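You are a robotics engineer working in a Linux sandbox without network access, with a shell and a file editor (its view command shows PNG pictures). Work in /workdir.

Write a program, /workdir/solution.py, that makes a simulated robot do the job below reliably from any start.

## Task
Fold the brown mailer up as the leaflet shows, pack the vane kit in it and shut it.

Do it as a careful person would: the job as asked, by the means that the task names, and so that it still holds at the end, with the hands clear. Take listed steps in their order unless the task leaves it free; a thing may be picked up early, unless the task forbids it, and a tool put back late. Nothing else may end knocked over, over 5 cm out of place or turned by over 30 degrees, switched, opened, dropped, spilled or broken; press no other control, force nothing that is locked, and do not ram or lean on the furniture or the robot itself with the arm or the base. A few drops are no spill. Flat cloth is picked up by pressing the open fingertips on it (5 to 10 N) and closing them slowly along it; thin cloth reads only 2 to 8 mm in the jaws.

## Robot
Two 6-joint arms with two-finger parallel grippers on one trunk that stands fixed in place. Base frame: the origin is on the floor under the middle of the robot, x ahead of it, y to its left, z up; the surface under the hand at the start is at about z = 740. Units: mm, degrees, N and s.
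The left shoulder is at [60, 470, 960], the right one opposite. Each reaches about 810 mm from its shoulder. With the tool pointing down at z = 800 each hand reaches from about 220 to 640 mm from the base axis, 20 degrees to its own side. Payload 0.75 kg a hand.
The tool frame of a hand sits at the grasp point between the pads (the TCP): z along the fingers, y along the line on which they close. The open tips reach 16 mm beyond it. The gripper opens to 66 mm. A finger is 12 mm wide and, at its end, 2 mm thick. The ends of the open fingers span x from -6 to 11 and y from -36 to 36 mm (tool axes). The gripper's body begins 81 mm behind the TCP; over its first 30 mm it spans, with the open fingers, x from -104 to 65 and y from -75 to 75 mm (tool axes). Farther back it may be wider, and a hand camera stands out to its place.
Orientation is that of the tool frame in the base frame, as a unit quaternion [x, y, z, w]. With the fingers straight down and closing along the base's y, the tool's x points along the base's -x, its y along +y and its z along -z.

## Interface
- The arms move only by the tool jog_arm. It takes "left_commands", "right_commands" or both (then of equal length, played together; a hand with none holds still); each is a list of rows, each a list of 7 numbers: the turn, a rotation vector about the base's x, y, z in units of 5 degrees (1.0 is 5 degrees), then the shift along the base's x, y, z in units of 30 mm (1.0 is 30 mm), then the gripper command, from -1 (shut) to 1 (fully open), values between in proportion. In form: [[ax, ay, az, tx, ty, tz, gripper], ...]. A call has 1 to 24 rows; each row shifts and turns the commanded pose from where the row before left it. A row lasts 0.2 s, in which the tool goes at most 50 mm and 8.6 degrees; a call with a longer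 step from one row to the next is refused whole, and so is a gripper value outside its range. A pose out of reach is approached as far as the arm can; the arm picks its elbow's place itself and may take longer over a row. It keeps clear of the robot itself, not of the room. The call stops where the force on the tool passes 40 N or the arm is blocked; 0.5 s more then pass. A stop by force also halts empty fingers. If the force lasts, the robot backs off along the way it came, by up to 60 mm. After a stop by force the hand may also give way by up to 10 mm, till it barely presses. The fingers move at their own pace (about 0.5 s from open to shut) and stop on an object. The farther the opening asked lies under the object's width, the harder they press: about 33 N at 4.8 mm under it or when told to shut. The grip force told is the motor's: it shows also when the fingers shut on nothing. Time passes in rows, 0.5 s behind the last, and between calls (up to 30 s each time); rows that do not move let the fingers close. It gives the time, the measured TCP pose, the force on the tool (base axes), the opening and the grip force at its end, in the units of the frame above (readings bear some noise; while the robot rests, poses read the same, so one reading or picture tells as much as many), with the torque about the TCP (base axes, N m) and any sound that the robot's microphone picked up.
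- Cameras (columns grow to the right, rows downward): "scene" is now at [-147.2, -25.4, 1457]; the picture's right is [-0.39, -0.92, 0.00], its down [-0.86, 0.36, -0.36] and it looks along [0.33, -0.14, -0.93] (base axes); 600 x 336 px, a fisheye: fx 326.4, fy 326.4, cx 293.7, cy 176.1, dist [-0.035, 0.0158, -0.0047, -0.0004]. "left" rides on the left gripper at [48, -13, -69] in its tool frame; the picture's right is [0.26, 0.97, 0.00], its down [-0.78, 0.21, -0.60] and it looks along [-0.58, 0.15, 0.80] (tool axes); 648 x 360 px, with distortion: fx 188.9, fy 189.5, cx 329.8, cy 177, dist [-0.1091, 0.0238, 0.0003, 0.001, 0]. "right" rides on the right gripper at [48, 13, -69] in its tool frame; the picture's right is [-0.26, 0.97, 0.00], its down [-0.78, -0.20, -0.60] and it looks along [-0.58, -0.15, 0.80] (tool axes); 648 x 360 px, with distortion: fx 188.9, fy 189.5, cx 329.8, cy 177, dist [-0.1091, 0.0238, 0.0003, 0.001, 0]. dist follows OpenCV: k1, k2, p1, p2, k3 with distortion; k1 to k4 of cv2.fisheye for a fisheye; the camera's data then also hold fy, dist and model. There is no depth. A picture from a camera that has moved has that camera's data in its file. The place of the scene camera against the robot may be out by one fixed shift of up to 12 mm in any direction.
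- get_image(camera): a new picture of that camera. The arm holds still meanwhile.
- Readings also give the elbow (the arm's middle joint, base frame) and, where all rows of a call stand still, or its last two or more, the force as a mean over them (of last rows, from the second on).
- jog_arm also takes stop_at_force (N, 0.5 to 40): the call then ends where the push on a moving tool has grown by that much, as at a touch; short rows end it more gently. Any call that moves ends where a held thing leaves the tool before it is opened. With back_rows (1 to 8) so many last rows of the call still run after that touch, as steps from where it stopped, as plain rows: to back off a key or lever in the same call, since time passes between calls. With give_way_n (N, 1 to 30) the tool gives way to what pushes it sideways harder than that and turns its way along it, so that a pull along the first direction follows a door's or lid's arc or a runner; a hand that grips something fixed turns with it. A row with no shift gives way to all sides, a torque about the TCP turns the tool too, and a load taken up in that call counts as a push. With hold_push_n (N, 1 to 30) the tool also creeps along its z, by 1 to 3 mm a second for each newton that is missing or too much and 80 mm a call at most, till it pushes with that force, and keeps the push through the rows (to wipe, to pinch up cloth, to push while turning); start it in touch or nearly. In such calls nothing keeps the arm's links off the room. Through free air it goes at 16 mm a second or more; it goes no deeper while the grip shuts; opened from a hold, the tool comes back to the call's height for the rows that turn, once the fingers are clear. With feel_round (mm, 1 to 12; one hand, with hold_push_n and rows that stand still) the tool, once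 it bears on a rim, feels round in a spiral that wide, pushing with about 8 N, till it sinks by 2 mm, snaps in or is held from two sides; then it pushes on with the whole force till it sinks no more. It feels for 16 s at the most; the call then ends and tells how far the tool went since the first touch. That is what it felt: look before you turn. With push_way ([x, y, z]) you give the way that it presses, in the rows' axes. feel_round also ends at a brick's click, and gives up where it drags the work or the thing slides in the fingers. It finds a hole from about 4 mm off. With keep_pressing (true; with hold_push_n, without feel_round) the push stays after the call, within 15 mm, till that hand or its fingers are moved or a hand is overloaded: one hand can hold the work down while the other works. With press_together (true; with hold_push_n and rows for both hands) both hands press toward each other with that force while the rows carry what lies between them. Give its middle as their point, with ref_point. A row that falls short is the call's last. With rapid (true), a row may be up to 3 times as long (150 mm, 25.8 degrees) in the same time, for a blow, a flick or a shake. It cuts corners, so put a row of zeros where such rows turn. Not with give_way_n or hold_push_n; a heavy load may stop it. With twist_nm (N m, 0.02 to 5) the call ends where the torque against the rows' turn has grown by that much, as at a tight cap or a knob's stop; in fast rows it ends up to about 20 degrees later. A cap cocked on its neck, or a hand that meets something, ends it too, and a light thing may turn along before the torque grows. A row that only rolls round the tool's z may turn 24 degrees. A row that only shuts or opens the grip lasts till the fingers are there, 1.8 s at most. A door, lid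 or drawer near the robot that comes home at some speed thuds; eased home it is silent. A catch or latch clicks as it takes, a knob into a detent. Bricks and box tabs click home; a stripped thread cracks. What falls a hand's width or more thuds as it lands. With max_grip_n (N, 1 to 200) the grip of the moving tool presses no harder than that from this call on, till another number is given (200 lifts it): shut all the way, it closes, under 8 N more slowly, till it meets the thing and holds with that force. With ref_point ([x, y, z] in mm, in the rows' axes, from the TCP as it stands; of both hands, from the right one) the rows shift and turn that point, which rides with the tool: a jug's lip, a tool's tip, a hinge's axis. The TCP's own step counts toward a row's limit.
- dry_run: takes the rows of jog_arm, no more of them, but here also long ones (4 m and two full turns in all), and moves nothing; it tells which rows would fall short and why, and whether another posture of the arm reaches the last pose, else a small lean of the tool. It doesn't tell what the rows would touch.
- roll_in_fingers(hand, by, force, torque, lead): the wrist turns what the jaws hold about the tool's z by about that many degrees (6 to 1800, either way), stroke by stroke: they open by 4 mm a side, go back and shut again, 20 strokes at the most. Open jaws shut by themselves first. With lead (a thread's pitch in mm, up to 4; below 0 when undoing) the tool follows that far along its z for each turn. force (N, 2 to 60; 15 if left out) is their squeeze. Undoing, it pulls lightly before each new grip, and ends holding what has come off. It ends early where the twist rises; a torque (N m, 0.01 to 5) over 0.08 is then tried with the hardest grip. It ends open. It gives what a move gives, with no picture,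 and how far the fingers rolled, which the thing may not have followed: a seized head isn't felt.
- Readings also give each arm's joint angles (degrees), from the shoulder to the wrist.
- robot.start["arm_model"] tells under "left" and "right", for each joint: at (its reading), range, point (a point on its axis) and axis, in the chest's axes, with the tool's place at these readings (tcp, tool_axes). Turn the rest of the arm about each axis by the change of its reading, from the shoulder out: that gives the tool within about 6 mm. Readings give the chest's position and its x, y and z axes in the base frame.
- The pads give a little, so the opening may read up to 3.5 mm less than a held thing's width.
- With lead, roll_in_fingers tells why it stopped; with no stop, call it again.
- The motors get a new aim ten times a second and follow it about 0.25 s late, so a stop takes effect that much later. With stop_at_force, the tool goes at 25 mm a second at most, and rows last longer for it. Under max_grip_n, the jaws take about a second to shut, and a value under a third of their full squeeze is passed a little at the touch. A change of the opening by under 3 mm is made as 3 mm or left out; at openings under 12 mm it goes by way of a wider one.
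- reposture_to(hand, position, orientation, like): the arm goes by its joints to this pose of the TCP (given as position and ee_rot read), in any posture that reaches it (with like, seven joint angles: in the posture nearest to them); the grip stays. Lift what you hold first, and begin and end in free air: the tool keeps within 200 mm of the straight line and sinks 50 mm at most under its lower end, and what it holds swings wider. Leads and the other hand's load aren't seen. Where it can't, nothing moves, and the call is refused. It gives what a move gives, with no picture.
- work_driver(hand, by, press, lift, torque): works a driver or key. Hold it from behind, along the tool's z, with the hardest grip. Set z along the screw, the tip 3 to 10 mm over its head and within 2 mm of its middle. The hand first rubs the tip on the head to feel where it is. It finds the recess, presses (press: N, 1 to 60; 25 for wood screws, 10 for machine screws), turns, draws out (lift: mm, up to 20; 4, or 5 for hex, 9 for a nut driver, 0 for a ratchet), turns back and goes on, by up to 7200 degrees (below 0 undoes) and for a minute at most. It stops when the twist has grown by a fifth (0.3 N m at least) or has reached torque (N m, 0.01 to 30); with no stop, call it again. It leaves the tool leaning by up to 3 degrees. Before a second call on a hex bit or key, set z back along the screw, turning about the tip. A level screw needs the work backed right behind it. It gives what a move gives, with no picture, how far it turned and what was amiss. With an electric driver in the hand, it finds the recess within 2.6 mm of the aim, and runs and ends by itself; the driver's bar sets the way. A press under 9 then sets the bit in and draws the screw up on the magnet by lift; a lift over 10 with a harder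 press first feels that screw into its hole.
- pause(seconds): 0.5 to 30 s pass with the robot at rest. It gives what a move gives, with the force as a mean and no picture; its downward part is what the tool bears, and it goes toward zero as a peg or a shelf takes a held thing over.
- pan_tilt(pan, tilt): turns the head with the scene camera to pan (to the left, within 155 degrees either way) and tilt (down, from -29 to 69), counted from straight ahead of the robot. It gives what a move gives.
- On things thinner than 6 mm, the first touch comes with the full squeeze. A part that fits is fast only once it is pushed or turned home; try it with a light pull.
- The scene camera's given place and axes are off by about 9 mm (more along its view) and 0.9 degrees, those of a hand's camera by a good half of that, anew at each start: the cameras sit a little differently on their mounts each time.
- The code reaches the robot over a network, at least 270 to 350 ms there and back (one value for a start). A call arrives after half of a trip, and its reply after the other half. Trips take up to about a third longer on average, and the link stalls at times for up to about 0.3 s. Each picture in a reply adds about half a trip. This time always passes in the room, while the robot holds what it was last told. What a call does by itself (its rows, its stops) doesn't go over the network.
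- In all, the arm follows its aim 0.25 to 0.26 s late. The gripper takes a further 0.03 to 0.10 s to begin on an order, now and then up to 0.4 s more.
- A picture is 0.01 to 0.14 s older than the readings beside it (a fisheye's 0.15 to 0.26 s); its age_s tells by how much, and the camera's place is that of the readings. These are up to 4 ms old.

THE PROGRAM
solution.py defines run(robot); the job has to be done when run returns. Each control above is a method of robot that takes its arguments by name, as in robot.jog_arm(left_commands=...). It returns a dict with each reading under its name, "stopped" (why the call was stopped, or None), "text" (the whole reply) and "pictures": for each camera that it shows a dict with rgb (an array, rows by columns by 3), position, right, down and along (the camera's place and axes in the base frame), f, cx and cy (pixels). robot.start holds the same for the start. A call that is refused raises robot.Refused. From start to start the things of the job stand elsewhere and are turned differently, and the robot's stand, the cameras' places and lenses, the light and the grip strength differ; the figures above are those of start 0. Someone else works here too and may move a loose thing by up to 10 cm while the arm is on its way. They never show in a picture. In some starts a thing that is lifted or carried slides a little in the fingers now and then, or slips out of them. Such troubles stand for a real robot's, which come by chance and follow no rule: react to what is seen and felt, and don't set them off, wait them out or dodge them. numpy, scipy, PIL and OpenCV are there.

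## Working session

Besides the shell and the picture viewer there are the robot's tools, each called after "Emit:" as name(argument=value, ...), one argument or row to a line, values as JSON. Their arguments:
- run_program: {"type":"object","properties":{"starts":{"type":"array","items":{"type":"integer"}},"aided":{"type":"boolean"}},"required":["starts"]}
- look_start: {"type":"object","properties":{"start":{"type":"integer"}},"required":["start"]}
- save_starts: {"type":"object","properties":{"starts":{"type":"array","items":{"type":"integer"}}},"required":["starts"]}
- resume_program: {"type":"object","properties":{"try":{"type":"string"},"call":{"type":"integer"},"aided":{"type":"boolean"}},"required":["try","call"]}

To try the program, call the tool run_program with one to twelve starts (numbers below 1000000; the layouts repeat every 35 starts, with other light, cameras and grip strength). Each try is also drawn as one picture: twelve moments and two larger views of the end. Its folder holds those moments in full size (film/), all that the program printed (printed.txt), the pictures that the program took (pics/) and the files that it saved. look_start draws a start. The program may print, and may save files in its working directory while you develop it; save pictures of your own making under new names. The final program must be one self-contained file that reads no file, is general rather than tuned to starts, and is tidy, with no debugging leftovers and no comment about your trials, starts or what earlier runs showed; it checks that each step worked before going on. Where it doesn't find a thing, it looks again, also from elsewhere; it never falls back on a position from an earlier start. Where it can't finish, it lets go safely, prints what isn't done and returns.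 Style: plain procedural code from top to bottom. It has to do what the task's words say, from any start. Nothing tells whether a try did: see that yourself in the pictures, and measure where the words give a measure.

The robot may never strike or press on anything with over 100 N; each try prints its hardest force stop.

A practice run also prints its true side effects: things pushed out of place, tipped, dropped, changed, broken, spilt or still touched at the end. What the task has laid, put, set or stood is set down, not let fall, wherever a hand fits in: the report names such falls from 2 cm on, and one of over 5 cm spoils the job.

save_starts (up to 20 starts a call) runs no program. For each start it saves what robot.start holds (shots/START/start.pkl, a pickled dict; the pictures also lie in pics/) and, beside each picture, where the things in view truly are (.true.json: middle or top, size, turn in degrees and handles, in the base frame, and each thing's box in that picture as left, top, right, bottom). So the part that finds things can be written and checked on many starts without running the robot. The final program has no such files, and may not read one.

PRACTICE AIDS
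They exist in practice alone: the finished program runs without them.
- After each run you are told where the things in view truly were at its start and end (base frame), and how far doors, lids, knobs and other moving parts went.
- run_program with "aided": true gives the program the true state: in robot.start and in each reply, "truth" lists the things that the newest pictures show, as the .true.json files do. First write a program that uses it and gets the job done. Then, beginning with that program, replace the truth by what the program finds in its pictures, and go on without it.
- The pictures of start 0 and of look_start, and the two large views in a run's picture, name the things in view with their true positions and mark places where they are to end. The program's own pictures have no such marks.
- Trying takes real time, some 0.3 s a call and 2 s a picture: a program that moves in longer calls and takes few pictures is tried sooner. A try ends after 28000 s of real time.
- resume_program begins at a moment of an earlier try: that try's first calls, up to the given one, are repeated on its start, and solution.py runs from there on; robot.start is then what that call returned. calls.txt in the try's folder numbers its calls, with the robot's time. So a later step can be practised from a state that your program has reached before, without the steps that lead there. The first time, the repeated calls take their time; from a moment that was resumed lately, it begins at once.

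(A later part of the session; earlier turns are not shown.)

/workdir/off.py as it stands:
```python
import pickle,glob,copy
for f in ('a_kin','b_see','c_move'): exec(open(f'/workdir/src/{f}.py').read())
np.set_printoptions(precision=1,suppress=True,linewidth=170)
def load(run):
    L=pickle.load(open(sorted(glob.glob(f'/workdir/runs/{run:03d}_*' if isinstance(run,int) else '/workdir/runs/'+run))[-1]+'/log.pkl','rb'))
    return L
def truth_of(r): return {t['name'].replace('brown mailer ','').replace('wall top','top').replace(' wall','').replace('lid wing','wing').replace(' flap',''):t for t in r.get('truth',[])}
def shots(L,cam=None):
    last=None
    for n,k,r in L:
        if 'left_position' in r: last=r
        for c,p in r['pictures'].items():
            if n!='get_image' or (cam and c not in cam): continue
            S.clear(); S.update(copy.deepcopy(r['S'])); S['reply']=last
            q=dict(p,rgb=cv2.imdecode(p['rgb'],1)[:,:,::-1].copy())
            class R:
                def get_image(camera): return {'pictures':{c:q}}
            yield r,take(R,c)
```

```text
truly, parts that move: brown mailer left back ear turns from 90 (shut) to 0 (open) degrees: 0 at the start, -27.4 to 172 on the way, 90 at the end; brown mailer left lid wing turns from 90 (shut) to 0 (open) degrees: 0 at the start, 0 to 172 on the way, 91.6 at the end; brown mailer left inner wall turns from 90 (shut) to 0 (open) degrees: 0 at the start, 0 to 110.5 on the way, 93.5 at the end; brown mailer left wall top turns from 90 (shut) to 0 (open) degrees: 0 at the start, -0.2 to 96.1 on the way, 85.7 at the end; brown mailer left outer wall turns from 90 (shut) to 0 (open) degrees: -0 at the start, -0.1 to 90.5 on the way, 89.5 at the end; brown mailer back wall turns from 90 (shut) to 0 (open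) degrees: -0 at the start, -0 to 145.8 on the way, 91.3 at the end; brown mailer lid turns from 90 (shut) to 0 (open) degrees: -0 at the start, -45.2 to 91.3 on the way, 91.2 at the end; brown mailer left front ear turns from 90 (shut) to 0 (open) degrees: -0 at the start, -29.3 to 172 on the way, 89.4 at the end
The mailer is folded, packed and shut.

start 61: the program ran to its end; ended at 962 s after 463 calls; force stops 0; side effects: none; picture: runs/077_start61/film.png
truly, at the start (base frame, mm): brown mailer middle [452.0, 188.0, 741.0], turned -62.0 degrees; vane kit middle [341.0, -36.0, 753.0], turned -4.0 degrees; brown mailer inside top [455.0, 190.0, 743.0], turned -62.0 degrees; brown mailer left wall top middle [383.0, 315.0, 741.0], turned to 0.0 degrees (shut 90.0, open 0.0); brown mailer left inner wall middle [369.0, 341.0, 741.0], turned to 0.0 degrees (shut 90.0, open 0.0); brown mailer left outer wall middle [397.0, 289.0, 741.0], turned to -0.0 degrees (shut 90.0, open 0.0); brown mailer left back ear middle [469.0, 319.0, 741.0], turned to 0.0 degrees (shut 90.0, open 0.0); brown mailer left front ear middle [332.0, 246.0, 741.0], turned to -0.0 degrees (shut 90.0, open 0.0); brown mailer left lid wing middle [544.0, 347.0, 741.0], turned to 0.0 degrees (shut 90.0, open 0.0); brown mailer back wall middle [521.0, 225.0, 741.0], turned to -0.0 degrees (shut 90.0, open 0.0); brown mailer front wall middle [382.0, 150.0, 741.0], turned to 0.0 degrees (shut 90.0, open 0.0); brown mailer lid middle [589.0, 262.0, 741.0], turned to -0.0 degrees (shut 90.0, open 0.0); brown mailer tuck flap middle [654.0, 297.0, 741.0], turned to -0.0 degrees (shut 90.0, open 0.0); brown mailer right back ear middle [571.0, 130.0, 741.0], turned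 to 0.0 degrees (shut 90.0, open 0.0); brown mailer right outer wall middle [506.0, 86.0, 741.0], turned to -0.0 degrees (shut 90.0, open 0.0); brown mailer right front ear middle [434.0, 56.0, 741.0], turned to -0.0 degrees (shut 90.0, open 0.0)
truly, at the end (base frame, mm): vane kit middle [374.0, -3.0, 756.0], turned -95.0 degrees; brown mailer left wall top middle [371.0, 89.0, 795.0], turned to 86.2 degrees (shut 90.0, open 0.0); brown mailer right wall top middle [372.0, -81.0, 795.0], turned to 86.8 degrees (shut 90.0, open 0.0); brown mailer left outer wall middle [371.0, 93.0, 768.0], turned to 89.5 degrees (shut 90.0, open 0.0); brown mailer left lid wing middle [371.0, 81.0, 773.0], turned to 89.7 degrees (shut 90.0, open 0.0); brown mailer right outer wall middle [372.0, -85.0, 768.0], turned to 89.5 degrees (shut 90.0, open 0.0); brown mailer right front ear middle [342.0, -81.0, 767.0], turned to 89.4 degrees (shut 90.0, open 0.0); brown mailer right inner wall middle [372.0, -77.0, 769.0], turned to 92.4 degrees (shut 90.0, open 0.0); brown mailer right lid wing middle [373.0, -73.0, 773.0], turned to 91.1 degrees (shut 90.0, open 0.0); brown mailer lid middle [372.0, 4.0, 792.0], turned to 91.3 degrees (shut 90.0, open 0.0); brown mailer front wall middle [319.0, 4.0, 768.0], turned to 89.2 degrees (shut 90.0, open 0.0); brown mailer tuck flap middle [322.0, 4.0, 767.0], turned to 88.2 degrees (shut 90.0, open 0.0); brown mailer back wall middle [424.0, 4.0, 768.0], turned to 91.3 degrees (shut 90.0, open 0.0)
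truly, parts that move: brown mailer left wall top turns from 90 (shut) to 0 (open) degrees: 0 at the start, -0.3 to 94.3 on the way, 86.2 at the end; brown mailer left inner wall turns from 90 (shut) to 0 (open) degrees: 0 at the start, 0 to 109.9 on the way, 93 at the end; brown mailer left outer wall turns from 90 (shut) to 0 (open) degrees: -0 at the start, -0.1 to 90.5 on the way, 89.5 at the end; brown mailer left back ear turns from 90 (shut) to 0 (open) degrees: 0 at the start, -26.7 to 172 on the way, 90 at the end; brown mailer left front ear turns from 90 (shut) to 0 (open) degrees: -0 at the start, -32.1 to 172 on the way, 89.4 at the end; brown mailer left lid wing turns from 90 (shut) to 0 (open) degrees: 0 at the start, 0 to 172 on the way, 89.7 at the end; brown mailer back wall turns from 90 (shut) to 0 (open) degrees: -0 at the start, -0.1 to 146 on the way, 91.3 at the end; brown mailer front wall turns from 90 (shut) to 0 (open) degrees: 0 at the start, 0 to 149.4 on the way, 89.2 at the end
The mailer is folded, packed and shut.

start 62: the program ran to its end; ended at 1070 s after 511 calls; force stops 0; side effects: none; picture: runs/077_start62/film.png
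truly, at the start (base frame, mm): brown mailer middle [343.0, 104.0, 741.0], turned -82.0 degrees; vane kit middle [409.0, -174.0, 753.0], turned -66.0 degrees; brown mailer inside top [347.0, 105.0, 743.0], turned -82.0 degrees; brown mailer right inner wall middle [367.0, -69.0, 741.0], turned to 0.0 degrees (shut 90.0, open 0.0); brown mailer right wall top middle [363.0, -40.0, 741.0], turned to 0.0 degrees (shut 90.0, open 0.0); brown mailer right outer wall middle [359.0, -10.0, 741.0], turned to -0.0 degrees (shut 90.0, open 0.0); brown mailer right front ear middle [281.0, -13.0, 741.0], turned to -0.0 degrees (shut 90.0, open 0.0); brown mailer left outer wall middle [327.0, 218.0, 741.0], turned to -0.0 degrees (shut 90.0, open 0.0); brown mailer front wall middle [265.0, 93.0, 741.0], turned to 0.0 degrees (shut 90.0, open 0.0); brown mailer back wall middle [421.0, 115.0, 741.0], turned to -0.0 degrees (shut 90.0, open 0.0); brown mailer left front ear middle [251.0, 200.0, 741.0], turned to -0.0 degrees (shut 90.0, open 0.0); brown mailer right back ear middle [435.0, 8.0, 741.0], turned to 0.0 degrees (shut 90.0, open 0.0); brown mailer left wall top middle [323.0, 247.0, 741.0], turned to 0.0 degrees (shut 90.0, open 0.0); brown mailer left back ear middle [405.0, 221.0, 741.0], turned to 0.0 degrees (shut 90.0, open 0.0); brown mailer left inner wall middle [319.0, 276.0, 741.0], turned to 0.0 degrees (shut 90.0, open 0.0); brown mailer lid middle [498.0, 126.0, 741.0], turned to -0.0 degrees (shut 90.0, open 0.0)
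truly, at the end (base frame, mm): brown mailer middle [379.0, -11.0, 741.0], turned -90.0 degrees; vane kit middle [394.0, -13.0, 756.0], turned -90.0 degrees; brown mailer right wall top middle [379.0, -96.0, 795.0], turned to 86.6 degrees (shut 90.0, open 0.0); brown mailer left wall top middle [379.0, 74.0, 795.0], turned to 86.4 degrees (shut 90.0, open 0.0); brown mailer right front ear middle [349.0, -96.0, 767.0], turned to 89.4 degrees (shut 90.0, open 0.0); brown mailer right outer wall middle [379.0, -99.0, 768.0], turned to 89.5 degrees (shut 90.0, open 0.0); brown mailer right inner wall middle [379.0, -92.0, 769.0], turned to 92.6 degrees (shut 90.0, open 0.0); brown mailer right lid wing middle [380.0, -88.0, 773.0], turned to 91.0 degrees (shut 90.0, open 0.0); brown mailer left outer wall middle [379.0, 78.0, 768.0], turned to 89.5 degrees (shut 90.0, open 0.0); brown mailer left lid wing middle [380.0, 66.0, 773.0], turned to 91.4 degrees (shut 90.0, open 0.0); brown mailer lid middle [380.0, -11.0, 792.0], turned to 91.3 degrees (shut 90.0, open 0.0); brown mailer front wall middle [326.0, -11.0, 768.0], turned to 89.2 degrees (shut 90.0, open 0.0); brown mailer tuck flap middle [329.0, -11.0, 767.0], turned to 88.2 degrees (shut 90.0, open 0.0); brown mailer back wall middle [431.0, -11.0, 768.0], turned to 91.2 degrees (shut 90.0, open 0.0)
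truly, parts that move: brown mailer right inner wall turns from 90 (shut) to 0 (open) degrees: 0 at the start, 0 to 109.6 on the way, 92.6 at the end; brown mailer right wall top turns from 90 (shut) to 0 (open) degrees: 0 at the start, 0 to 99.5 on the way, 86.6 at the end; brown mailer right outer wall turns from 90 (shut) to 0 (open) degrees: -0 at the start, -0 to 90.5 on the way, 89.5 at the end; brown mailer right front ear turns from 90 (shut) to 0 (open) degrees: -0 at the start, -27.8 to 172 on the way, 89.4 at the end; brown mailer left outer wall turns from 90 (shut) to 0 (open) degrees: -0 at the start, -0.1 to 90.5 on the way, 89.5 at the end; brown mailer front wall turns from 90 (shut) to 0 (open) degrees: 0 at the start, 0 to 148.4 on the way, 89.2 at the end; brown mailer back wall turns from 90 (shut) to 0 (open) degrees: -0 at the start, -0 to 146.6 on the way, 91.2 at the end; brown mailer left front ear turns from 90 (shut) to 0 (open) degrees: -0 at the start, -27.8 to 172 on the way, 89.4 at the end
[442] shut_lid: the tuck flap does not go in
The mailer is folded, packed and shut.

start 63: the program ran to its end; ended at 1012 s after 461 calls; force stops 0; side effects: none; picture: runs/077_start63/film.png
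truly, at the start (base frame, mm): brown mailer middle [302.0, 135.0, 741.0], turned -94.0 degrees; vane kit middle [419.0, -75.0, 753.0], turned 5.0 degrees; brown mailer inside top [306.0, 135.0, 743.0], turned -94.0 degrees; brown mailer right back ear middle [371.0, 21.0, 741.0], turned to 0.0 degrees (shut 90.0, open 0.0); brown mailer right wall top middle [291.0, -10.0, 741.0], turned to 0.0 degrees (shut 90.0, open 0.0); brown mailer right inner wall middle [289.0, -39.0, 741.0], turned to 0.0 degrees (shut 90.0, open 0.0); brown mailer right outer wall middle [293.0, 20.0, 741.0], turned to -0.0 degrees (shut 90.0, open 0.0); brown mailer right lid wing middle [452.0, 27.0, 741.0], turned to 0.0 degrees (shut 90.0, open 0.0); brown mailer left back ear middle [388.0, 236.0, 741.0], turned to 0.0 degrees (shut 90.0, open 0.0); brown mailer left lid wing middle [467.0, 219.0, 741.0], turned to 0.0 degrees (shut 90.0, open 0.0); brown mailer right front ear middle [217.0, 33.0, 741.0], turned to -0.0 degrees (shut 90.0, open 0.0); brown mailer back wall middle [381.0, 129.0, 741.0], turned to -0.0 degrees (shut 90.0, open 0.0); brown mailer left inner wall middle [316.0, 309.0, 741.0], turned to 0.0 degrees (shut 90.0, open 0.0); brown mailer left wall top middle [313.0, 279.0, 741.0], turned to 0.0 degrees (shut 90.0, open 0.0); brown mailer left outer wall middle [311.0, 250.0, 741.0], turned to -0.0 degrees (shut 90.0, open 0.0); brown mailer lid middle [458.0, 123.0, 741.0], turned to -0.0 degrees (shut 90.0, open 0.0)
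truly, at the end (base frame, mm): brown mailer middle [377.0, 2.0, 741.0], turned -91.0 degrees; vane kit middle [377.0, -5.0, 756.0], turned -97.0 degrees; brown mailer right wall top middle [375.0, -83.0, 795.0], turned to 87.0 degrees (shut 90.0, open 0.0); brown mailer left wall top middle [379.0, 87.0, 795.0], turned to 85.5 degrees (shut 90.0, open 0.0); brown mailer right outer wall middle [375.0, -87.0, 768.0], turned to 89.5 degrees (shut 90.0, open 0.0); brown mailer left outer wall middle [379.0, 90.0, 768.0], turned to 89.5 degrees (shut 90.0, open 0.0); brown mailer right front ear middle [345.0, -83.0, 767.0], turned to 89.4 degrees (shut 90.0, open 0.0); brown mailer right inner wall middle [375.0, -80.0, 769.0], turned to 92.2 degrees (shut 90.0, open 0.0); brown mailer right lid wing middle [375.0, -75.0, 773.0], turned to 91.3 degrees (shut 90.0, open 0.0); brown mailer left lid wing middle [379.0, 79.0, 773.0], turned to 89.8 degrees (shut 90.0, open 0.0); brown mailer right back ear middle [404.0, -84.0, 766.0], turned to 89.5 degrees (shut 90.0, open 0.0); brown mailer lid middle [377.0, 2.0, 792.0], turned to 91.3 degrees (shut 90.0, open 0.0); brown mailer front wall middle [324.0, 3.0, 768.0], turned to 89.2 degrees (shut 90.0, open 0.0); brown mailer tuck flap middle [327.0, 3.0, 767.0], turned to 88.2 degrees (shut 90.0, open 0.0); brown mailer back wall middle [429.0, 1.0, 768.0], turned to 91.2 degrees (shut 90.0, open 0.0); leaflet middle [681.0, 79.0, 873.0], turned -89.0 degrees
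truly, parts that move: brown mailer right back ear turns from 90 (shut) to 0 (open) degrees: 0 at the start, -18.6 to 172 on the way, 89.5 at the end; brown mailer right wall top turns from 90 (shut) to 0 (open) degrees: 0 at the start, 0 to 99.3 on the way, 87 at the end; brown mailer right inner wall turns from 90 (shut) to 0 (open) degrees: 0 at the start, 0 to 107.1 on the way, 92.2 at the end; brown mailer right outer wall turns from 90 (shut) to 0 (open) degrees: -0 at the start, -0 to 90.5 on the way, 89.5 at the end; brown mailer right lid wing turns from 90 (shut) to 0 (open) degrees: 0 at the start, -12.1 to 172 on the way, 91.3 at the end; brown mailer left back ear turns from 90 (shut) to 0 (open) degrees: 0 at the start, -20.1 to 172 on the way, 89.9 at the end; brown mailer left lid wing turns from 90 (shut) to 0 (open) degrees: 0 at the start, -0.9 to 172 on the way, 89.8 at the end; brown mailer right front ear turns from 90 (shut) to 0 (open) degrees: -0 at the start, -24.9 to 172 on the way, 89.4 at the end
The mailer is folded, packed and shut.

start 64: the program ran to its end; ended at 979 s after 457 calls; force stops 0; side effects: none; picture: runs/077_start64/film.png
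truly, at the start (base frame, mm): brown mailer middle [321.0, 88.0, 741.0], turned -60.0 degrees; vane kit middle [394.0, -233.0, 753.0], turned 32.0 degrees; brown mailer inside top [324.0, 90.0, 743.0], turned -60.0 degrees; brown mailer right inner wall middle [407.0, -63.0, 741.0], turned to 0.0 degrees (shut 90.0, open 0.0); brown mailer right wall top middle [392.0, -38.0, 741.0], turned to 0.0 degrees (shut 90.0, open 0.0); brown mailer right front ear middle [306.0, -44.0, 741.0], turned to -0.0 degrees (shut 90.0, open 0.0); brown mailer right outer wall middle [378.0, -12.0, 741.0], turned to -0.0 degrees (shut 90.0, open 0.0); brown mailer right back ear middle [441.0, 33.0, 741.0], turned to 0.0 degrees (shut 90.0, open 0.0); brown mailer left outer wall middle [264.0, 188.0, 741.0], turned to -0.0 degrees (shut 90.0, open 0.0); brown mailer left back ear middle [335.0, 220.0, 741.0], turned to 0.0 degrees (shut 90.0, open 0.0); brown mailer left wall top middle [249.0, 214.0, 741.0], turned to 0.0 degrees (shut 90.0, open 0.0); brown mailer back wall middle [389.0, 127.0, 741.0], turned to -0.0 degrees (shut 90.0, open 0.0); brown mailer left inner wall middle [234.0, 239.0, 741.0], turned to 0.0 degrees (shut 90.0, open 0.0); brown mailer left front ear middle [200.0, 143.0, 741.0], turned to -0.0 degrees (shut 90.0, open 0.0); brown mailer left lid wing middle [410.0, 249.0, 741.0], turned to 0.0 degrees (shut 90.0, open 0.0); brown mailer front wall middle [252.0, 49.0, 741.0], turned to 0.0 degrees (shut 90.0, open 0.0)
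truly, at the end (base frame, mm): brown mailer middle [372.0, -2.0, 741.0], turned -91.0 degrees; vane kit middle [374.0, -3.0, 756.0], turned 80.0 degrees; brown mailer left wall top middle [374.0, 84.0, 795.0], turned to 85.0 degrees (shut 90.0, open 0.0); brown mailer right wall top middle [370.0, -87.0, 795.0], turned to 86.3 degrees (shut 90.0, open 0.0); brown mailer left outer wall middle [374.0, 87.0, 768.0], turned to 89.5 degrees (shut 90.0, open 0.0); brown mailer right outer wall middle [370.0, -90.0, 768.0], turned to 89.5 degrees (shut 90.0, open 0.0); brown mailer right front ear middle [340.0, -86.0, 767.0], turned to 89.4 degrees (shut 90.0, open 0.0); brown mailer left lid wing middle [374.0, 75.0, 773.0], turned to 91.6 degrees (shut 90.0, open 0.0); brown mailer right inner wall middle [370.0, -83.0, 769.0], turned to 92.9 degrees (shut 90.0, open 0.0); brown mailer right lid wing middle [370.0, -78.0, 773.0], turned to 91.4 degrees (shut 90.0, open 0.0); brown mailer right back ear middle [399.0, -87.0, 766.0], turned to 89.5 degrees (shut 90.0, open 0.0); brown mailer lid middle [372.0, -2.0, 792.0], turned to 91.3 degrees (shut 90.0, open 0.0); brown mailer front wall middle [319.0, -1.0, 768.0], turned to 89.2 degrees (shut 90.0, open 0.0); brown mailer tuck flap middle [322.0, -1.0, 767.0], turned to 88.2 degrees (shut 90.0, open 0.0); brown mailer back wall middle [424.0, -3.0, 768.0], turned to 91.3 degrees (shut 90.0, open 0.0)
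truly, parts that move: brown mailer right inner wall turns from 90 (shut) to 0 (open) degrees: 0 at the start, 0 to 108.4 on the way, 92.9 at the end; brown mailer right wall top turns from 90 (shut) to 0 (open) degrees: 0 at the start, -0.2 to 99.3 on the way, 86.3 at the end; brown mailer right front ear turns from 90 (shut) to 0 (open) degrees: -0 at the start, -21.7 to 172 on the way, 89.4 at the end; brown mailer right outer wall turns from 90 (shut) to 0 (open) degrees: -0 at the start, -0 to 90.5 on the way, 89.5 at the end; brown mailer right back ear turns from 90 (shut) to 0 (open) degrees: 0 at the start, -20.3 to 172 on the way, 89.5 at the end; brown mailer left outer wall turns from 90 (shut) to 0 (open) degrees: -0 at the start, -0.1 to 90.4 on the way, 89.5 at the end; brown mailer left back ear turns from 90 (shut) to 0 (open) degrees: 0 at the start, -21.6 to 172 on the way, 89.5 at the end; brown mailer left wall top turns from 90 (shut) to 0 (open) degrees: 0 at the start, -0.2 to 91.4 on the way, 85 at the end
The mailer is folded, packed and shut.

start 65: the program ran to its end; ended at 943 s after 447 calls; force stops 0; side effects: none; picture: runs/077_start65/film.png
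truly, at the start (base frame, mm): brown mailer middle [345.0, 264.0, 741.0], turned -134.0 degrees; vane kit middle [383.0, -156.0, 753.0], turned -129.0 degrees; brown mailer inside top [348.0, 262.0, 743.0], turned -134.0 degrees; brown mailer left front ear middle [363.0, 396.0, 741.0], turned to -0.0 degrees (shut 90.0, open 0.0); brown mailer right lid wing middle [393.0, 86.0, 741.0], turned to 0.0 degrees (shut 90.0, open 0.0); brown mailer right back ear middle [327.0, 133.0, 741.0], turned to 0.0 degrees (shut 90.0, open 0.0); brown mailer right inner wall middle [225.0, 138.0, 741.0], turned to 0.0 degrees (shut 90.0, open 0.0); brown mailer right wall top middle [245.0, 159.0, 741.0], turned to 0.0 degrees (shut 90.0, open 0.0); brown mailer left outer wall middle [425.0, 348.0, 741.0], turned to -0.0 degrees (shut 90.0, open 0.0); brown mailer front wall middle [288.0, 319.0, 741.0], turned to 0.0 degrees (shut 90.0, open 0.0); brown mailer left wall top middle [445.0, 369.0, 741.0], turned to 0.0 degrees (shut 90.0, open 0.0); brown mailer right outer wall middle [266.0, 181.0, 741.0], turned to -0.0 degrees (shut 90.0, open 0.0); brown mailer left inner wall middle [466.0, 390.0, 741.0], turned to 0.0 degrees (shut 90.0, open 0.0); brown mailer left back ear middle [476.0, 289.0, 741.0], turned to 0.0 degrees (shut 90.0, open 0.0); brown mailer lid middle [459.0, 156.0, 741.0], turned to -0.0 degrees (shut 90.0, open 0.0); brown mailer back wall middle [403.0, 210.0, 741.0], turned to -0.0 degrees (shut 90.0, open 0.0)
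truly, at the end (base frame, mm): brown mailer middle [392.0, -8.0, 741.0], turned -89.0 degrees; vane kit middle [393.0, -11.0, 756.0], turned -95.0 degrees; brown mailer right wall top middle [393.0, -93.0, 795.0], turned to 87.6 degrees (shut 90.0, open 0.0); brown mailer left wall top middle [391.0, 78.0, 795.0], turned to 87.6 degrees (shut 90.0, open 0.0); brown mailer right front ear middle [363.0, -93.0, 767.0], turned to 89.4 degrees (shut 90.0, open 0.0); brown mailer right inner wall middle [393.0, -89.0, 769.0], turned to 91.7 degrees (shut 90.0, open 0.0); brown mailer right lid wing middle [394.0, -84.0, 773.0], turned to 91.5 degrees (shut 90.0, open 0.0); brown mailer left outer wall middle [390.0, 81.0, 768.0], turned to 89.5 degrees (shut 90.0, open 0.0); brown mailer right back ear middle [422.0, -92.0, 766.0], turned to 89.5 degrees (shut 90.0, open 0.0); brown mailer left lid wing middle [391.0, 69.0, 773.0], turned to 91.4 degrees (shut 90.0, open 0.0); brown mailer lid middle [392.0, -8.0, 792.0], turned to 91.4 degrees (shut 90.0, open 0.0); brown mailer front wall middle [339.0, -9.0, 768.0], turned to 89.2 degrees (shut 90.0, open 0.0); brown mailer tuck flap middle [342.0, -8.0, 767.0], turned to 88.1 degrees (shut 90.0, open 0.0); leaflet middle [679.0, 246.0, 873.0], turned -96.0 degrees; brown mailer back wall middle [444.0, -7.0, 768.0], turned to 91.2 degrees (shut 90.0, open 0.0)
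truly, parts that move: brown mailer left front ear turns from 90 (shut) to 0 (open) degrees: -0 at the start, -29 to 172 on the way, 89.5 at the end; brown mailer right lid wing turns from 90 (shut) to 0 (open) degrees: 0 at the start, -12.8 to 172 on the way, 91.5 at the end; brown mailer right back ear turns from 90 (shut) to 0 (open) degrees: 0 at the start, -23.5 to 172 on the way, 89.5 at the end; brown mailer right inner wall turns from 90 (shut) to 0 (open) degrees: 0 at the start, 0 to 108.3 on the way, 91.7 at the end; brown mailer right wall top turns from 90 (shut) to 0 (open) degrees: 0 at the start, 0 to 98.9 on the way, 87.6 at the end; brown mailer left outer wall turns from 90 (shut) to 0 (open) degrees: -0 at the start, -0.1 to 90.5 on the way, 89.5 at the end; brown mailer front wall turns from 90 (shut) to 0 (open) degrees: 0 at the start, 0 to 148.8 on the way, 89.2 at the end; brown mailer left wall top turns from 90 (shut) to 0 (open) degrees: 0 at the start, -0.3 to 96.2 on the way, 87.6 at the end
The mailer is folded, packed and shut.

start 66: the program ran to its end; ended at 950 s after 448 calls; force stops 0; side effects: none; picture: runs/077_start66/film.png
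truly, at the start (base frame, mm): brown mailer middle [350.0, 239.0, 741.0], turned -99.0 degrees; vane kit middle [297.0, -106.0, 753.0], turned 121.0 degrees; brown mailer inside top [354.0, 239.0, 743.0], turned -99.0 degrees; brown mailer right inner wall middle [322.0, 67.0, 741.0], turned to 0.0 degrees (shut 90.0, open 0.0); brown mailer right wall top middle [327.0, 96.0, 741.0], turned to 0.0 degrees (shut 90.0, open 0.0); brown mailer right outer wall middle [332.0, 126.0, 741.0], turned to -0.0 degrees (shut 90.0, open 0.0); brown mailer right front ear middle [256.0, 146.0, 741.0], turned to -0.0 degrees (shut 90.0, open 0.0); brown mailer right back ear middle [409.0, 120.0, 741.0], turned to 0.0 degrees (shut 90.0, open 0.0); brown mailer left inner wall middle [379.0, 411.0, 741.0], turned to 0.0 degrees (shut 90.0, open 0.0); brown mailer left wall top middle [374.0, 382.0, 741.0], turned to 0.0 degrees (shut 90.0, open 0.0); brown mailer left outer wall middle [369.0, 353.0, 741.0], turned to -0.0 degrees (shut 90.0, open 0.0); brown mailer left front ear middle [291.0, 358.0, 741.0], turned to -0.0 degrees (shut 90.0, open 0.0); brown mailer left back ear middle [444.0, 333.0, 741.0], turned to 0.0 degrees (shut 90.0, open 0.0); brown mailer front wall middle [273.0, 252.0, 741.0], turned to 0.0 degrees (shut 90.0, open 0.0); brown mailer right lid wing middle [490.0, 119.0, 741.0], turned to 0.0 degrees (shut 90.0, open 0.0); brown mailer back wall middle [428.0, 226.0, 741.0], turned to -0.0 degrees (shut 90.0, open 0.0)
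truly, at the end (base frame, mm): brown mailer middle [375.0, -1.0, 741.0], turned -91.0 degrees; vane kit middle [376.0, -3.0, 756.0], turned 85.0 degrees; brown mailer left wall top middle [376.0, 84.0, 795.0], turned to 85.0 degrees (shut 90.0, open 0.0); brown mailer right wall top middle [374.0, -86.0, 795.0], turned to 86.6 degrees (shut 90.0, open 0.0); brown mailer left outer wall middle [376.0, 88.0, 768.0], turned to 89.5 degrees (shut 90.0, open 0.0); brown mailer right outer wall middle [374.0, -89.0, 768.0], turned to 89.5 degrees (shut 90.0, open 0.0); brown mailer right front ear middle [344.0, -86.0, 767.0], turned to 89.4 degrees (shut 90.0, open 0.0); brown mailer left lid wing middle [376.0, 76.0, 773.0], turned to 91.4 degrees (shut 90.0, open 0.0); brown mailer right inner wall middle [374.0, -82.0, 769.0], turned to 92.6 degrees (shut 90.0, open 0.0); brown mailer right lid wing middle [374.0, -78.0, 773.0], turned to 91.2 degrees (shut 90.0, open 0.0); brown mailer right back ear middle [403.0, -86.0, 766.0], turned to 89.5 degrees (shut 90.0, open 0.0); brown mailer lid middle [375.0, -1.0, 792.0], turned to 91.4 degrees (shut 90.0, open 0.0); brown mailer front wall middle [322.0, 0.0, 768.0], turned to 89.3 degrees (shut 90.0, open 0.0); brown mailer tuck flap middle [325.0, 0.0, 767.0], turned to 88.1 degrees (shut 90.0, open 0.0); brown mailer back wall middle [427.0, -2.0, 768.0], turned to 91.2 degrees (shut 90.0, open 0.0); leaflet middle [746.0, 288.0, 873.0], turned -71.0 degrees
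truly, parts that move: brown mailer right inner wall turns from 90 (shut) to 0 (open) degrees: 0 at the start, 0 to 108.7 on the way, 92.6 at the end; brown mailer right wall top turns from 90 (shut) to 0 (open) degrees: 0 at the start, 0 to 99.2 on the way, 86.6 at the end; brown mailer right outer wall turns from 90 (shut) to 0 (open) degrees: -0 at the start, -0 to 90.3 on the way, 89.5 at the end; brown mailer right front ear turns from 90 (shut) to 0 (open) degrees: -0 at the start, -28.5 to 172 on the way, 89.4 at the end; brown mailer right back ear turns from 90 (shut) to 0 (open) degrees: 0 at the start, -24.3 to 172 on the way, 89.5 at the end; brown mailer left inner wall turns from 90 (shut) to 0 (open) degrees: 0 at the start, 0 to 110.8 on the way, 94.2 at the end; brown mailer left wall top turns from 90 (shut) to 0 (open) degrees: 0 at the start, -0.3 to 95.4 on the way, 85 at the end; brown mailer left outer wall turns from 90 (shut) to 0 (open) degrees: -0 at the start, -0.1 to 90.5 on the way, 89.5 at the end
The mailer is folded, packed and shut.

start 67: the program ran to its end; ended at 965 s after 449 calls; force stops 0; side effects: none; picture: runs/077_start67/film.png
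truly, at the start (base frame, mm): brown mailer middle [421.0, 248.0, 741.0], turned -123.0 degrees; vane kit middle [395.0, -88.0, 753.0], turned 116.0 degrees; brown mailer inside top [424.0, 246.0, 743.0], turned -123.0 degrees; brown mailer left front ear middle [415.0, 381.0, 741.0], turned to -0.0 degrees (shut 90.0, open 0.0); brown mailer front wall middle [355.0, 292.0, 741.0], turned to 0.0 degrees (shut 90.0, open 0.0); brown mailer right inner wall middle [326.0, 103.0, 741.0], turned to 0.0 degrees (shut 90.0, open 0.0); brown mailer left outer wall middle [484.0, 345.0, 741.0], turned to -0.0 degrees (shut 90.0, open 0.0); brown mailer right wall top middle [342.0, 127.0, 741.0], turned to 0.0 degrees (shut 90.0, open 0.0); brown mailer left wall top middle [500.0, 370.0, 741.0], turned to 0.0 degrees (shut 90.0, open 0.0); brown mailer right back ear middle [427.0, 116.0, 741.0], turned to 0.0 degrees (shut 90.0, open 0.0); brown mailer left inner wall middle [516.0, 394.0, 741.0], turned to 0.0 degrees (shut 90.0, open 0.0); brown mailer right outer wall middle [358.0, 152.0, 741.0], turned to -0.0 degrees (shut 90.0, open 0.0); brown mailer right lid wing middle [500.0, 82.0, 741.0], turned to 0.0 degrees (shut 90.0, open 0.0); brown mailer right front ear middle [297.0, 201.0, 741.0], turned to -0.0 degrees (shut 90.0, open 0.0); brown mailer left back ear middle [545.0, 296.0, 741.0], turned to 0.0 degrees (shut 90.0, open 0.0); brown mailer back wall middle [487.0, 205.0, 741.0], turned to -0.0 degrees (shut 90.0, open 0.0)
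truly, at the end (base frame, mm): brown mailer middle [375.0, -1.0, 741.0], turned -86.0 degrees; vane kit middle [377.0, -1.0, 756.0], turned 84.0 degrees; brown mailer right wall top middle [381.0, -86.0, 795.0], turned to 86.8 degrees (shut 90.0, open 0.0); brown mailer left wall top middle [369.0, 84.0, 795.0], turned to 86.5 degrees (shut 90.0, open 0.0); brown mailer right front ear middle [351.0, -88.0, 767.0], turned to 89.4 degrees (shut 90.0, open 0.0); brown mailer left outer wall middle [369.0, 88.0, 768.0], turned to 89.5 degrees (shut 90.0, open 0.0); brown mailer right outer wall middle [382.0, -89.0, 768.0], turned to 89.5 degrees (shut 90.0, open 0.0); brown mailer right inner wall middle [381.0, -82.0, 769.0], turned to 92.4 degrees (shut 90.0, open 0.0); brown mailer right lid wing middle [381.0, -77.0, 773.0], turned to 89.5 degrees (shut 90.0, open 0.0); brown mailer left lid wing middle [370.0, 76.0, 773.0], turned to 91.0 degrees (shut 90.0, open 0.0); brown mailer right back ear middle [410.0, -83.0, 766.0], turned to 89.5 degrees (shut 90.0, open 0.0); brown mailer lid middle [376.0, -1.0, 792.0], turned to 91.5 degrees (shut 90.0, open 0.0); brown mailer front wall middle [323.0, -4.0, 768.0], turned to 89.3 degrees (shut 90.0, open 0.0); brown mailer tuck flap middle [326.0, -4.0, 767.0], turned to 88.0 degrees (shut 90.0, open 0.0); brown mailer back wall middle [427.0, 3.0, 768.0], turned to 91.2 degrees (shut 90.0, open 0.0)
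truly, parts that move: brown mailer left front ear turns from 90 (shut) to 0 (open) degrees: -0 at the start, -33.7 to 172 on the way, 89.5 at the end; brown mailer front wall turns from 90 (shut) to 0 (open) degrees: 0 at the start, 0 to 149.8 on the way, 89.3 at the end; brown mailer right inner wall turns from 90 (shut) to 0 (open) degrees: 0 at the start, 0 to 109.3 on the way, 92.4 at the end; brown mailer left outer wall turns from 90 (shut) to 0 (open) degrees: -0 at the start, -0.1 to 90.5 on the way, 89.5 at the end; brown mailer right wall top turns from 90 (shut) to 0 (open) degrees: 0 at the start, 0 to 99.3 on the way, 86.8 at the end; brown mailer left wall top turns from 90 (shut) to 0 (open) degrees: 0 at the start, -0.3 to 96.4 on the way, 86.5 at the end; brown mailer right back ear turns from 90 (shut) to 0 (open) degrees: 0 at the start, -23.6 to 172 on the way, 89.5 at the end; brown mailer left inner wall turns from 90 (shut) to 0 (open) degrees: 0 at the start, 0 to 109.4 on the way, 92.7 at the end
The mailer is folded, packed and shut.

start 68: the program ran to its end; ended at 992 s after 478 calls; force stops 0; side effects: none; picture: runs/077_start68/film.png
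truly, at the start (base frame, mm): brown mailer middle [366.0, 116.0, 741.0], turned -88.0 degrees; vane kit middle [332.0, -135.0, 753.0], turned -105.0 degrees; brown mailer inside top [370.0, 116.0, 743.0], turned -88.0 degrees; brown mailer left outer wall middle [361.0, 231.0, 741.0], turned to -0.0 degrees (shut 90.0, open 0.0); brown mailer left wall top middle [360.0, 261.0, 741.0], turned to 0.0 degrees (shut 90.0, open 0.0); brown mailer left inner wall middle [359.0, 290.0, 741.0], turned to 0.0 degrees (shut 90.0, open 0.0); brown mailer left front ear middle [284.0, 220.0, 741.0], turned to -0.0 degrees (shut 90.0, open 0.0); brown mailer left back ear middle [439.0, 227.0, 741.0], turned to 0.0 degrees (shut 90.0, open 0.0); brown mailer right inner wall middle [373.0, -58.0, 741.0], turned to 0.0 degrees (shut 90.0, open 0.0); brown mailer right wall top middle [372.0, -29.0, 741.0], turned to 0.0 degrees (shut 90.0, open 0.0); brown mailer right outer wall middle [371.0, 1.0, 741.0], turned to -0.0 degrees (shut 90.0, open 0.0); brown mailer front wall middle [287.0, 113.0, 741.0], turned to 0.0 degrees (shut 90.0, open 0.0); brown mailer right front ear middle [293.0, 5.0, 741.0], turned to -0.0 degrees (shut 90.0, open 0.0); brown mailer back wall middle [445.0, 119.0, 741.0], turned to -0.0 degrees (shut 90.0, open 0.0); brown mailer left lid wing middle [519.0, 219.0, 741.0], turned to 0.0 degrees (shut 90.0, open 0.0); brown mailer right back ear middle [448.0, 12.0, 741.0], turned to 0.0 degrees (shut 90.0, open 0.0)
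truly, at the end (base frame, mm): brown mailer middle [379.0, 2.0, 741.0], turned -91.0 degrees; vane kit middle [380.0, 1.0, 756.0], turned -99.0 degrees; brown mailer right wall top middle [377.0, -84.0, 795.0], turned to 86.0 degrees (shut 90.0, open 0.0); brown mailer left wall top middle [381.0, 87.0, 795.0], turned to 87.9 degrees (shut 90.0, open 0.0); brown mailer right outer wall middle [377.0, -87.0, 768.0], turned to 89.5 degrees (shut 90.0, open 0.0); brown mailer left outer wall middle [381.0, 90.0, 768.0], turned to 89.5 degrees (shut 90.0, open 0.0); brown mailer right front ear middle [347.0, -83.0, 767.0], turned to 89.4 degrees (shut 90.0, open 0.0); brown mailer right inner wall middle [377.0, -80.0, 769.0], turned to 93.2 degrees (shut 90.0, open 0.0); brown mailer right lid wing middle [377.0, -75.0, 773.0], turned to 90.7 degrees (shut 90.0, open 0.0); brown mailer left lid wing middle [381.0, 78.0, 773.0], turned to 91.0 degrees (shut 90.0, open 0.0); brown mailer right back ear middle [406.0, -84.0, 766.0], turned to 89.5 degrees (shut 90.0, open 0.0); brown mailer lid middle [379.0, 2.0, 792.0], turned to 91.3 degrees (shut 90.0, open 0.0); brown mailer front wall middle [326.0, 3.0, 768.0], turned to 89.2 degrees (shut 90.0, open 0.0); brown mailer tuck flap middle [329.0, 3.0, 767.0], turned to 88.2 degrees (shut 90.0, open 0.0); brown mailer back wall middle [431.0, 0.0, 768.0], turned to 91.3 degrees (shut 90.0, open 0.0)
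truly, parts that move: brown mailer left outer wall turns from 90 (shut) to 0 (open) degrees: -0 at the start, -0.1 to 90.5 on the way, 89.5 at the end; brown mailer left wall top turns from 90 (shut) to 0 (open) degrees: 0 at the start, -0.3 to 98.9 on the way, 87.9 at the end; brown mailer left inner wall turns from 90 (shut) to 0 (open) degrees: 0 at the start, 0 to 109.9 on the way, 91.4 at the end; brown mailer left front ear turns from 90 (shut) to 0 (open) degrees: -0 at the start, -27.5 to 172 on the way, 89.4 at the end; brown mailer left back ear turns from 90 (shut) to 0 (open) degrees: 0 at the start, -28.5 to 172 on the way, 90 at the end; brown mailer right inner wall turns from 90 (shut) to 0 (open) degrees: 0 at the start, 0 to 109.3 on the way, 93.2 at the end; brown mailer right wall top turns from 90 (shut) to 0 (open) degrees: 0 at the start, 0 to 99.1 on the way, 86 at the end; brown mailer right outer wall turns from 90 (shut) to 0 (open) degrees: -0 at the start, -0 to 90.5 on the way, 89.5 at the end
[318] pack_kit: the vane kit is not in the jaws
The mailer is folded, packed and shut.

start 69: the program ran to its end; ended at 928 s after 446 calls; force stops 0; side effects: none; picture: runs/077_start69/film.png
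truly, at the start (base frame, mm): brown mailer middle [410.0, 178.0, 741.0], turned -31.0 degrees; vane kit middle [416.0, -126.0, 753.0], turned 78.0 degrees; brown mailer inside top [412.0, 182.0, 743.0], turned -31.0 degrees; brown mailer front wall middle [370.0, 110.0, 741.0], turned to 0.0 degrees (shut 90.0, open 0.0); brown mailer right front ear middle [463.0, 57.0, 741.0], turned to -0.0 degrees (shut 90.0, open 0.0); brown mailer left front ear middle [277.0, 166.0, 741.0], turned to -0.0 degrees (shut 90.0, open 0.0); brown mailer right outer wall middle [509.0, 120.0, 741.0], turned to -0.0 degrees (shut 90.0, open 0.0); brown mailer left back ear middle [356.0, 300.0, 741.0], turned to 0.0 degrees (shut 90.0, open 0.0); brown mailer right wall top middle [534.0, 104.0, 741.0], turned to 0.0 degrees (shut 90.0, open 0.0); brown mailer left outer wall middle [311.0, 237.0, 741.0], turned to -0.0 degrees (shut 90.0, open 0.0); brown mailer left wall top middle [285.0, 252.0, 741.0], turned to 0.0 degrees (shut 90.0, open 0.0); brown mailer left lid wing middle [407.0, 362.0, 741.0], turned to 0.0 degrees (shut 90.0, open 0.0); brown mailer back wall middle [450.0, 246.0, 741.0], turned to -0.0 degrees (shut 90.0, open 0.0); brown mailer right inner wall middle [560.0, 90.0, 741.0], turned to 0.0 degrees (shut 90.0, open 0.0); brown mailer left inner wall middle [260.0, 267.0, 741.0], turned to 0.0 degrees (shut 90.0, open 0.0); brown mailer lid middle [489.0, 313.0, 741.0], turned to -0.0 degrees (shut 90.0, open 0.0)
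truly, at the end (base frame, mm): brown mailer middle [387.0, -2.0, 741.0], turned -88.0 degrees; vane kit middle [386.0, -11.0, 756.0], turned 91.0 degrees; brown mailer left wall top middle [383.0, 83.0, 795.0], turned to 86.7 degrees (shut 90.0, open 0.0); brown mailer right wall top middle [390.0, -87.0, 795.0], turned to 86.0 degrees (shut 90.0, open 0.0); brown mailer left outer wall middle [383.0, 87.0, 768.0], turned to 89.5 degrees (shut 90.0, open 0.0); brown mailer right front ear middle [360.0, -88.0, 767.0], turned to 89.4 degrees (shut 90.0, open 0.0); brown mailer right outer wall middle [390.0, -90.0, 768.0], turned to 89.5 degrees (shut 90.0, open 0.0); brown mailer left lid wing middle [384.0, 75.0, 773.0], turned to 89.7 degrees (shut 90.0, open 0.0); brown mailer right inner wall middle [390.0, -83.0, 769.0], turned to 93.2 degrees (shut 90.0, open 0.0); brown mailer right lid wing middle [390.0, -79.0, 773.0], turned to 89.6 degrees (shut 90.0, open 0.0); brown mailer right back ear middle [419.0, -86.0, 766.0], turned to 89.5 degrees (shut 90.0, open 0.0); brown mailer lid middle [387.0, -2.0, 792.0], turned to 91.3 degrees (shut 90.0, open 0.0); brown mailer front wall middle [334.0, -4.0, 768.0], turned to 89.2 degrees (shut 90.0, open 0.0); brown mailer tuck flap middle [337.0, -4.0, 767.0], turned to 88.2 degrees (shut 90.0, open 0.0); brown mailer back wall middle [439.0, 0.0, 768.0], turned to 91.3 degrees (shut 90.0, open 0.0)
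truly, parts that move: brown mailer front wall turns from 90 (shut) to 0 (open) degrees: 0 at the start, 0 to 149.3 on the way, 89.2 at the end; brown mailer right front ear turns from 90 (shut) to 0 (open) degrees: -0 at the start, -31.6 to 172 on the way, 89.4 at the end; brown mailer left front ear turns from 90 (shut) to 0 (open) degrees: -0 at the start, -31.6 to 172 on the way, 89.4 at the end; brown mailer right outer wall turns from 90 (shut) to 0 (open) degrees: -0 at the start, -0.1 to 90.5 on the way, 89.5 at the end; brown mailer left back ear turns from 90 (shut) to 0 (open) degrees: 0 at the start, -22.4 to 172 on the way, 90 at the end; brown mailer right wall top turns from 90 (shut) to 0 (open) degrees: 0 at the start, -0.2 to 99.4 on the way, 86 at the end; brown mailer left outer wall turns from 90 (shut) to 0 (open) degrees: -0 at the start, -0.1 to 90.5 on the way, 89.5 at the end; brown mailer left wall top turns from 90 (shut) to 0 (open) degrees: 0 at the start, -0.2 to 90.4 on the way, 86.7 at the end
The mailer is folded, packed and shut.
```

```bash
cd /workdir && rm -rf src_v5 && cp -r src src_v5 && python3 sm.py 77_59 119 125 F | cut -c1-170; python3 sm.py 77_62 432 443 L,T | cut -c1-150; python3 sm.py 77_68 308 320 K | cut -c1-170
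```

```text
== 077_start59
119 break_front:7 scoop_front:5 F0 M354,1,-145 l[-46 -128 30] lag[-2 0 0] F[1 -8 10] w64.8 
120 break_front:7 scoop_front:7 F0 M354,1,-145 l[-44 -116 33] lag[0 0 0] F[1 -3 2] w65.9 
121 scoop_front:9 pry_edge:6 F0 M354,1,-145 r[45 -80 5] lag[-1 -3 1] F[4 3 9] w65.3 
122 scoop_front:9 pry_edge:6 F0 M354,0,-145 r[47 -77 5] lag[1 0 1] F[-2 -3 18] w65.6 
123 scoop_front:9 pry_edge:10 F0 M354,0,-145 r[47 -78 2] lag[1 0 0] F[3 3 22] w65.6 
124 scoop_front:9 pry_edge:11 F0 M354,1,-145 r[47 -76 2] lag[1 2 1] F[4 3 2] w61.0 TROUBLE stopped in row 1 (right hand): the force on the tool passed its limit at 40 N (
125 draw_back:11 F0 M354,0,-145 l[-43 -115 33] lag[1 1 0] F[0 -1 0] w65.9 
== 077_start62
432 lower_lid:9 settle:11 L42 T66 M378,-12,-80 r[-13 -30 107] lag[2 3 0] F[1 3 9] w66.0 
433 lower_lid:9 settle:11 L42 T65 M378,-12,-80 r[-13 -32 107] lag[2 2 0] F[0 4 5] w66.0 
434 shut_lid:14 lower_lid:11 L23 T98 M376,-11,-81 r[-15 -7 116] lag[0 14 15] F[10 -3 10] w54.7 
435 shut_lid:14 lower_lid:11 L22 T105 M376,-11,-81 r[-15 -3 115] lag[0 12 18] F[-2 10 8] w50.9 
436 shut_lid:14 lower_lid:11 L22 T111 M376,-11,-81 r[-14 -2 113] lag[1 12 20] F[1 9 9] w47.3 
437 shut_lid:14 lower_lid:11 L29 T117 M375,-11,-81 r[-15 -6 104] lag[0 14 23] F[3 7 12] w44.6 
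438 shut_lid:14 lower_lid:11 L33 T118 M375,-11,-81 r[-15 -10 100] lag[0 13 26] F[4 6 13] w44.4 
439 shut_lid:14 lower_lid:11 L62 T122 M375,-11,-81 r[-17 -26 78] lag[-2 -1 11] F[0 -1 3] w35.0 STOP stopped in row 2 (right hand): the held thing left
440 shut_lid:14 lower_lid:11 L64 T116 M375,-12,-81 r[-17 -29 76] lag[-2 -4 9] F[0 1 3] w37.9 STOP stopped in row 1 (right hand): the held thing left
441 shut_lid:14 lower_lid:11 L64 T114 M375,-12,-81 r[-17 -30 75] lag[-2 -4 8] F[-2 1 4] w38.2 
442 shut_lid:14 lower_lid:13 L48 T74 M391,-8,-82 r[-16 -16 106] lag[-1 5 4] F[4 -5 0] w52.1 TROUBLE the tuck flap does not go in
443 draw_back:11 L48 T74 M392,-9,-82 l[-79 4 67] lag[5 7 6] F[-2 -1 -2] w66.0 
== 077_start68
308 steady:11 press:2 M383,3,-91 K469,-328,753,-137/0 l[-86 -5 72] lag[0 0 1] F[-2 -3 3] w59.8 
309 steady:11 press:3 M383,3,-91 K469,-328,753,-137/0 l[-86 -6 60] lag[0 -1 -1] F[-2 -3 9] w59.5 
310 steady:11 press:10 M383,3,-91 K469,-328,753,-137/0 l[-86 -6 59] lag[0 -1 -2] F[-2 -3 11] w59.8 
311 pick_kit:1 travel:13 M383,3,-91 K469,-328,753,-137/0 r[330 91 91] lag[0 0 1] F[1 -4 1] w65.8 
312 pack_kit:7 pick_kit:2 M383,3,-91 K469,-328,753,-137/0 right est[385.4 1.8 -90.5] 
313 pack_kit:7 pick_kit:7 M383,2,-91 K469,-328,753,-137/0 r[332 87 45] lag[0 0 0] F[-1 2 2] w65.8 
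314 pack_kit:7 pick_kit:9 M383,2,-91 K469,-328,753,-137/0 r[333 86 10] lag[1 -1 0] F[-1 1 2] w65.8 
315 pack_kit:7 pick_kit:11 M383,2,-91 K470,-329,753,-137/0 r[333 87 9] lag[1 0 -1] F[0 1 7] w47.7 
316 pack_kit:7 pick_kit:14 M383,2,-91 K466,-330,766,-137/1 r[334 82 22] lag[2 -4 -6] F[0 0 -4] w47.7 
317 pack_kit:10 travel:13 M383,1,-91 K383,-225,753,-102/0 r[189 -23 29] lag[-4 2 1] F[-1 1 0] w9.2 STOP stopped in row 7 (right hand): the held thing left
318 pack_kit:10 travel:13 M383,1,-91 K383,-225,753,-102/0 r[191 -23 29] lag[-2 2 1] F[1 -1 -1] w0.0 TROUBLE the vane kit is not in the jaws
319 draw_back:11 M384,1,-91 K383,-225,753,-102/0 l[-85 -4 61] lag[1 1 0] F[0 0 -2] w65.8 
320 draw_back:11 M384,1,-92 K383,-225,753,-102/0 r[190 -23 29] lag[-3 2 1] F[0 1 0] w19.6 
```

```bash
cd /workdir && ls && wc -l src/*.py && diff -r src src_v5 && echo same
```

```text
__pycache__
all.py
cam.py
clear.py
d1.py
d2.py
dev.py
e1.py
e10.py
e11.py
e12.py
e13.py
e14.py
e15.py
e16.py
e17.py
e18.py
e19.py
e2.py
e20.py
e21.py
e22.py
e23.py
e24.py
e25.py
e3.py
e4.py
e5.py
e6.py
e6b.py
e7.py
e8.py
e9.py
ecommon.py
ed.py
em.py
f1.py
f2.py
f3.py
f4.py
f5.py
fake.py
fit0.py
fit1.py
kin.py
lagv.py
lg.py
mk.sh
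mont.py
off.py
ov.py
pe.py
pe2.py
pics
pr.py
runs
servo.py
servo2.py
shots
sm.py
solution.py
src
src_v1
src_v2
src_v3
src_v4
src_v5
start0
stiff.py
t1.py
t_blank.py
t_kit.py
t_kit51.py
t_look.py
t_press.py
t_press2.py
t_rep.py
t_servo.py
t_servo2.py
t_settle.py
t_slide.py
t_slide2.py
t_slip.py
t_st.py
tips.py
tips2.py
top.py
topall.py
tr.py
v
  161 src/a_kin.py
  324 src/b_see.py
  254 src/c_move.py
  187 src/d_prep.py
  220 src/e_fold.py
  111 src/f_ears.py
  121 src/g_sides.py
   78 src/h_pack.py
  131 src/i_lid.py
   59 src/j_run.py
   72 src/z_dev.py
 1718 total
same
```

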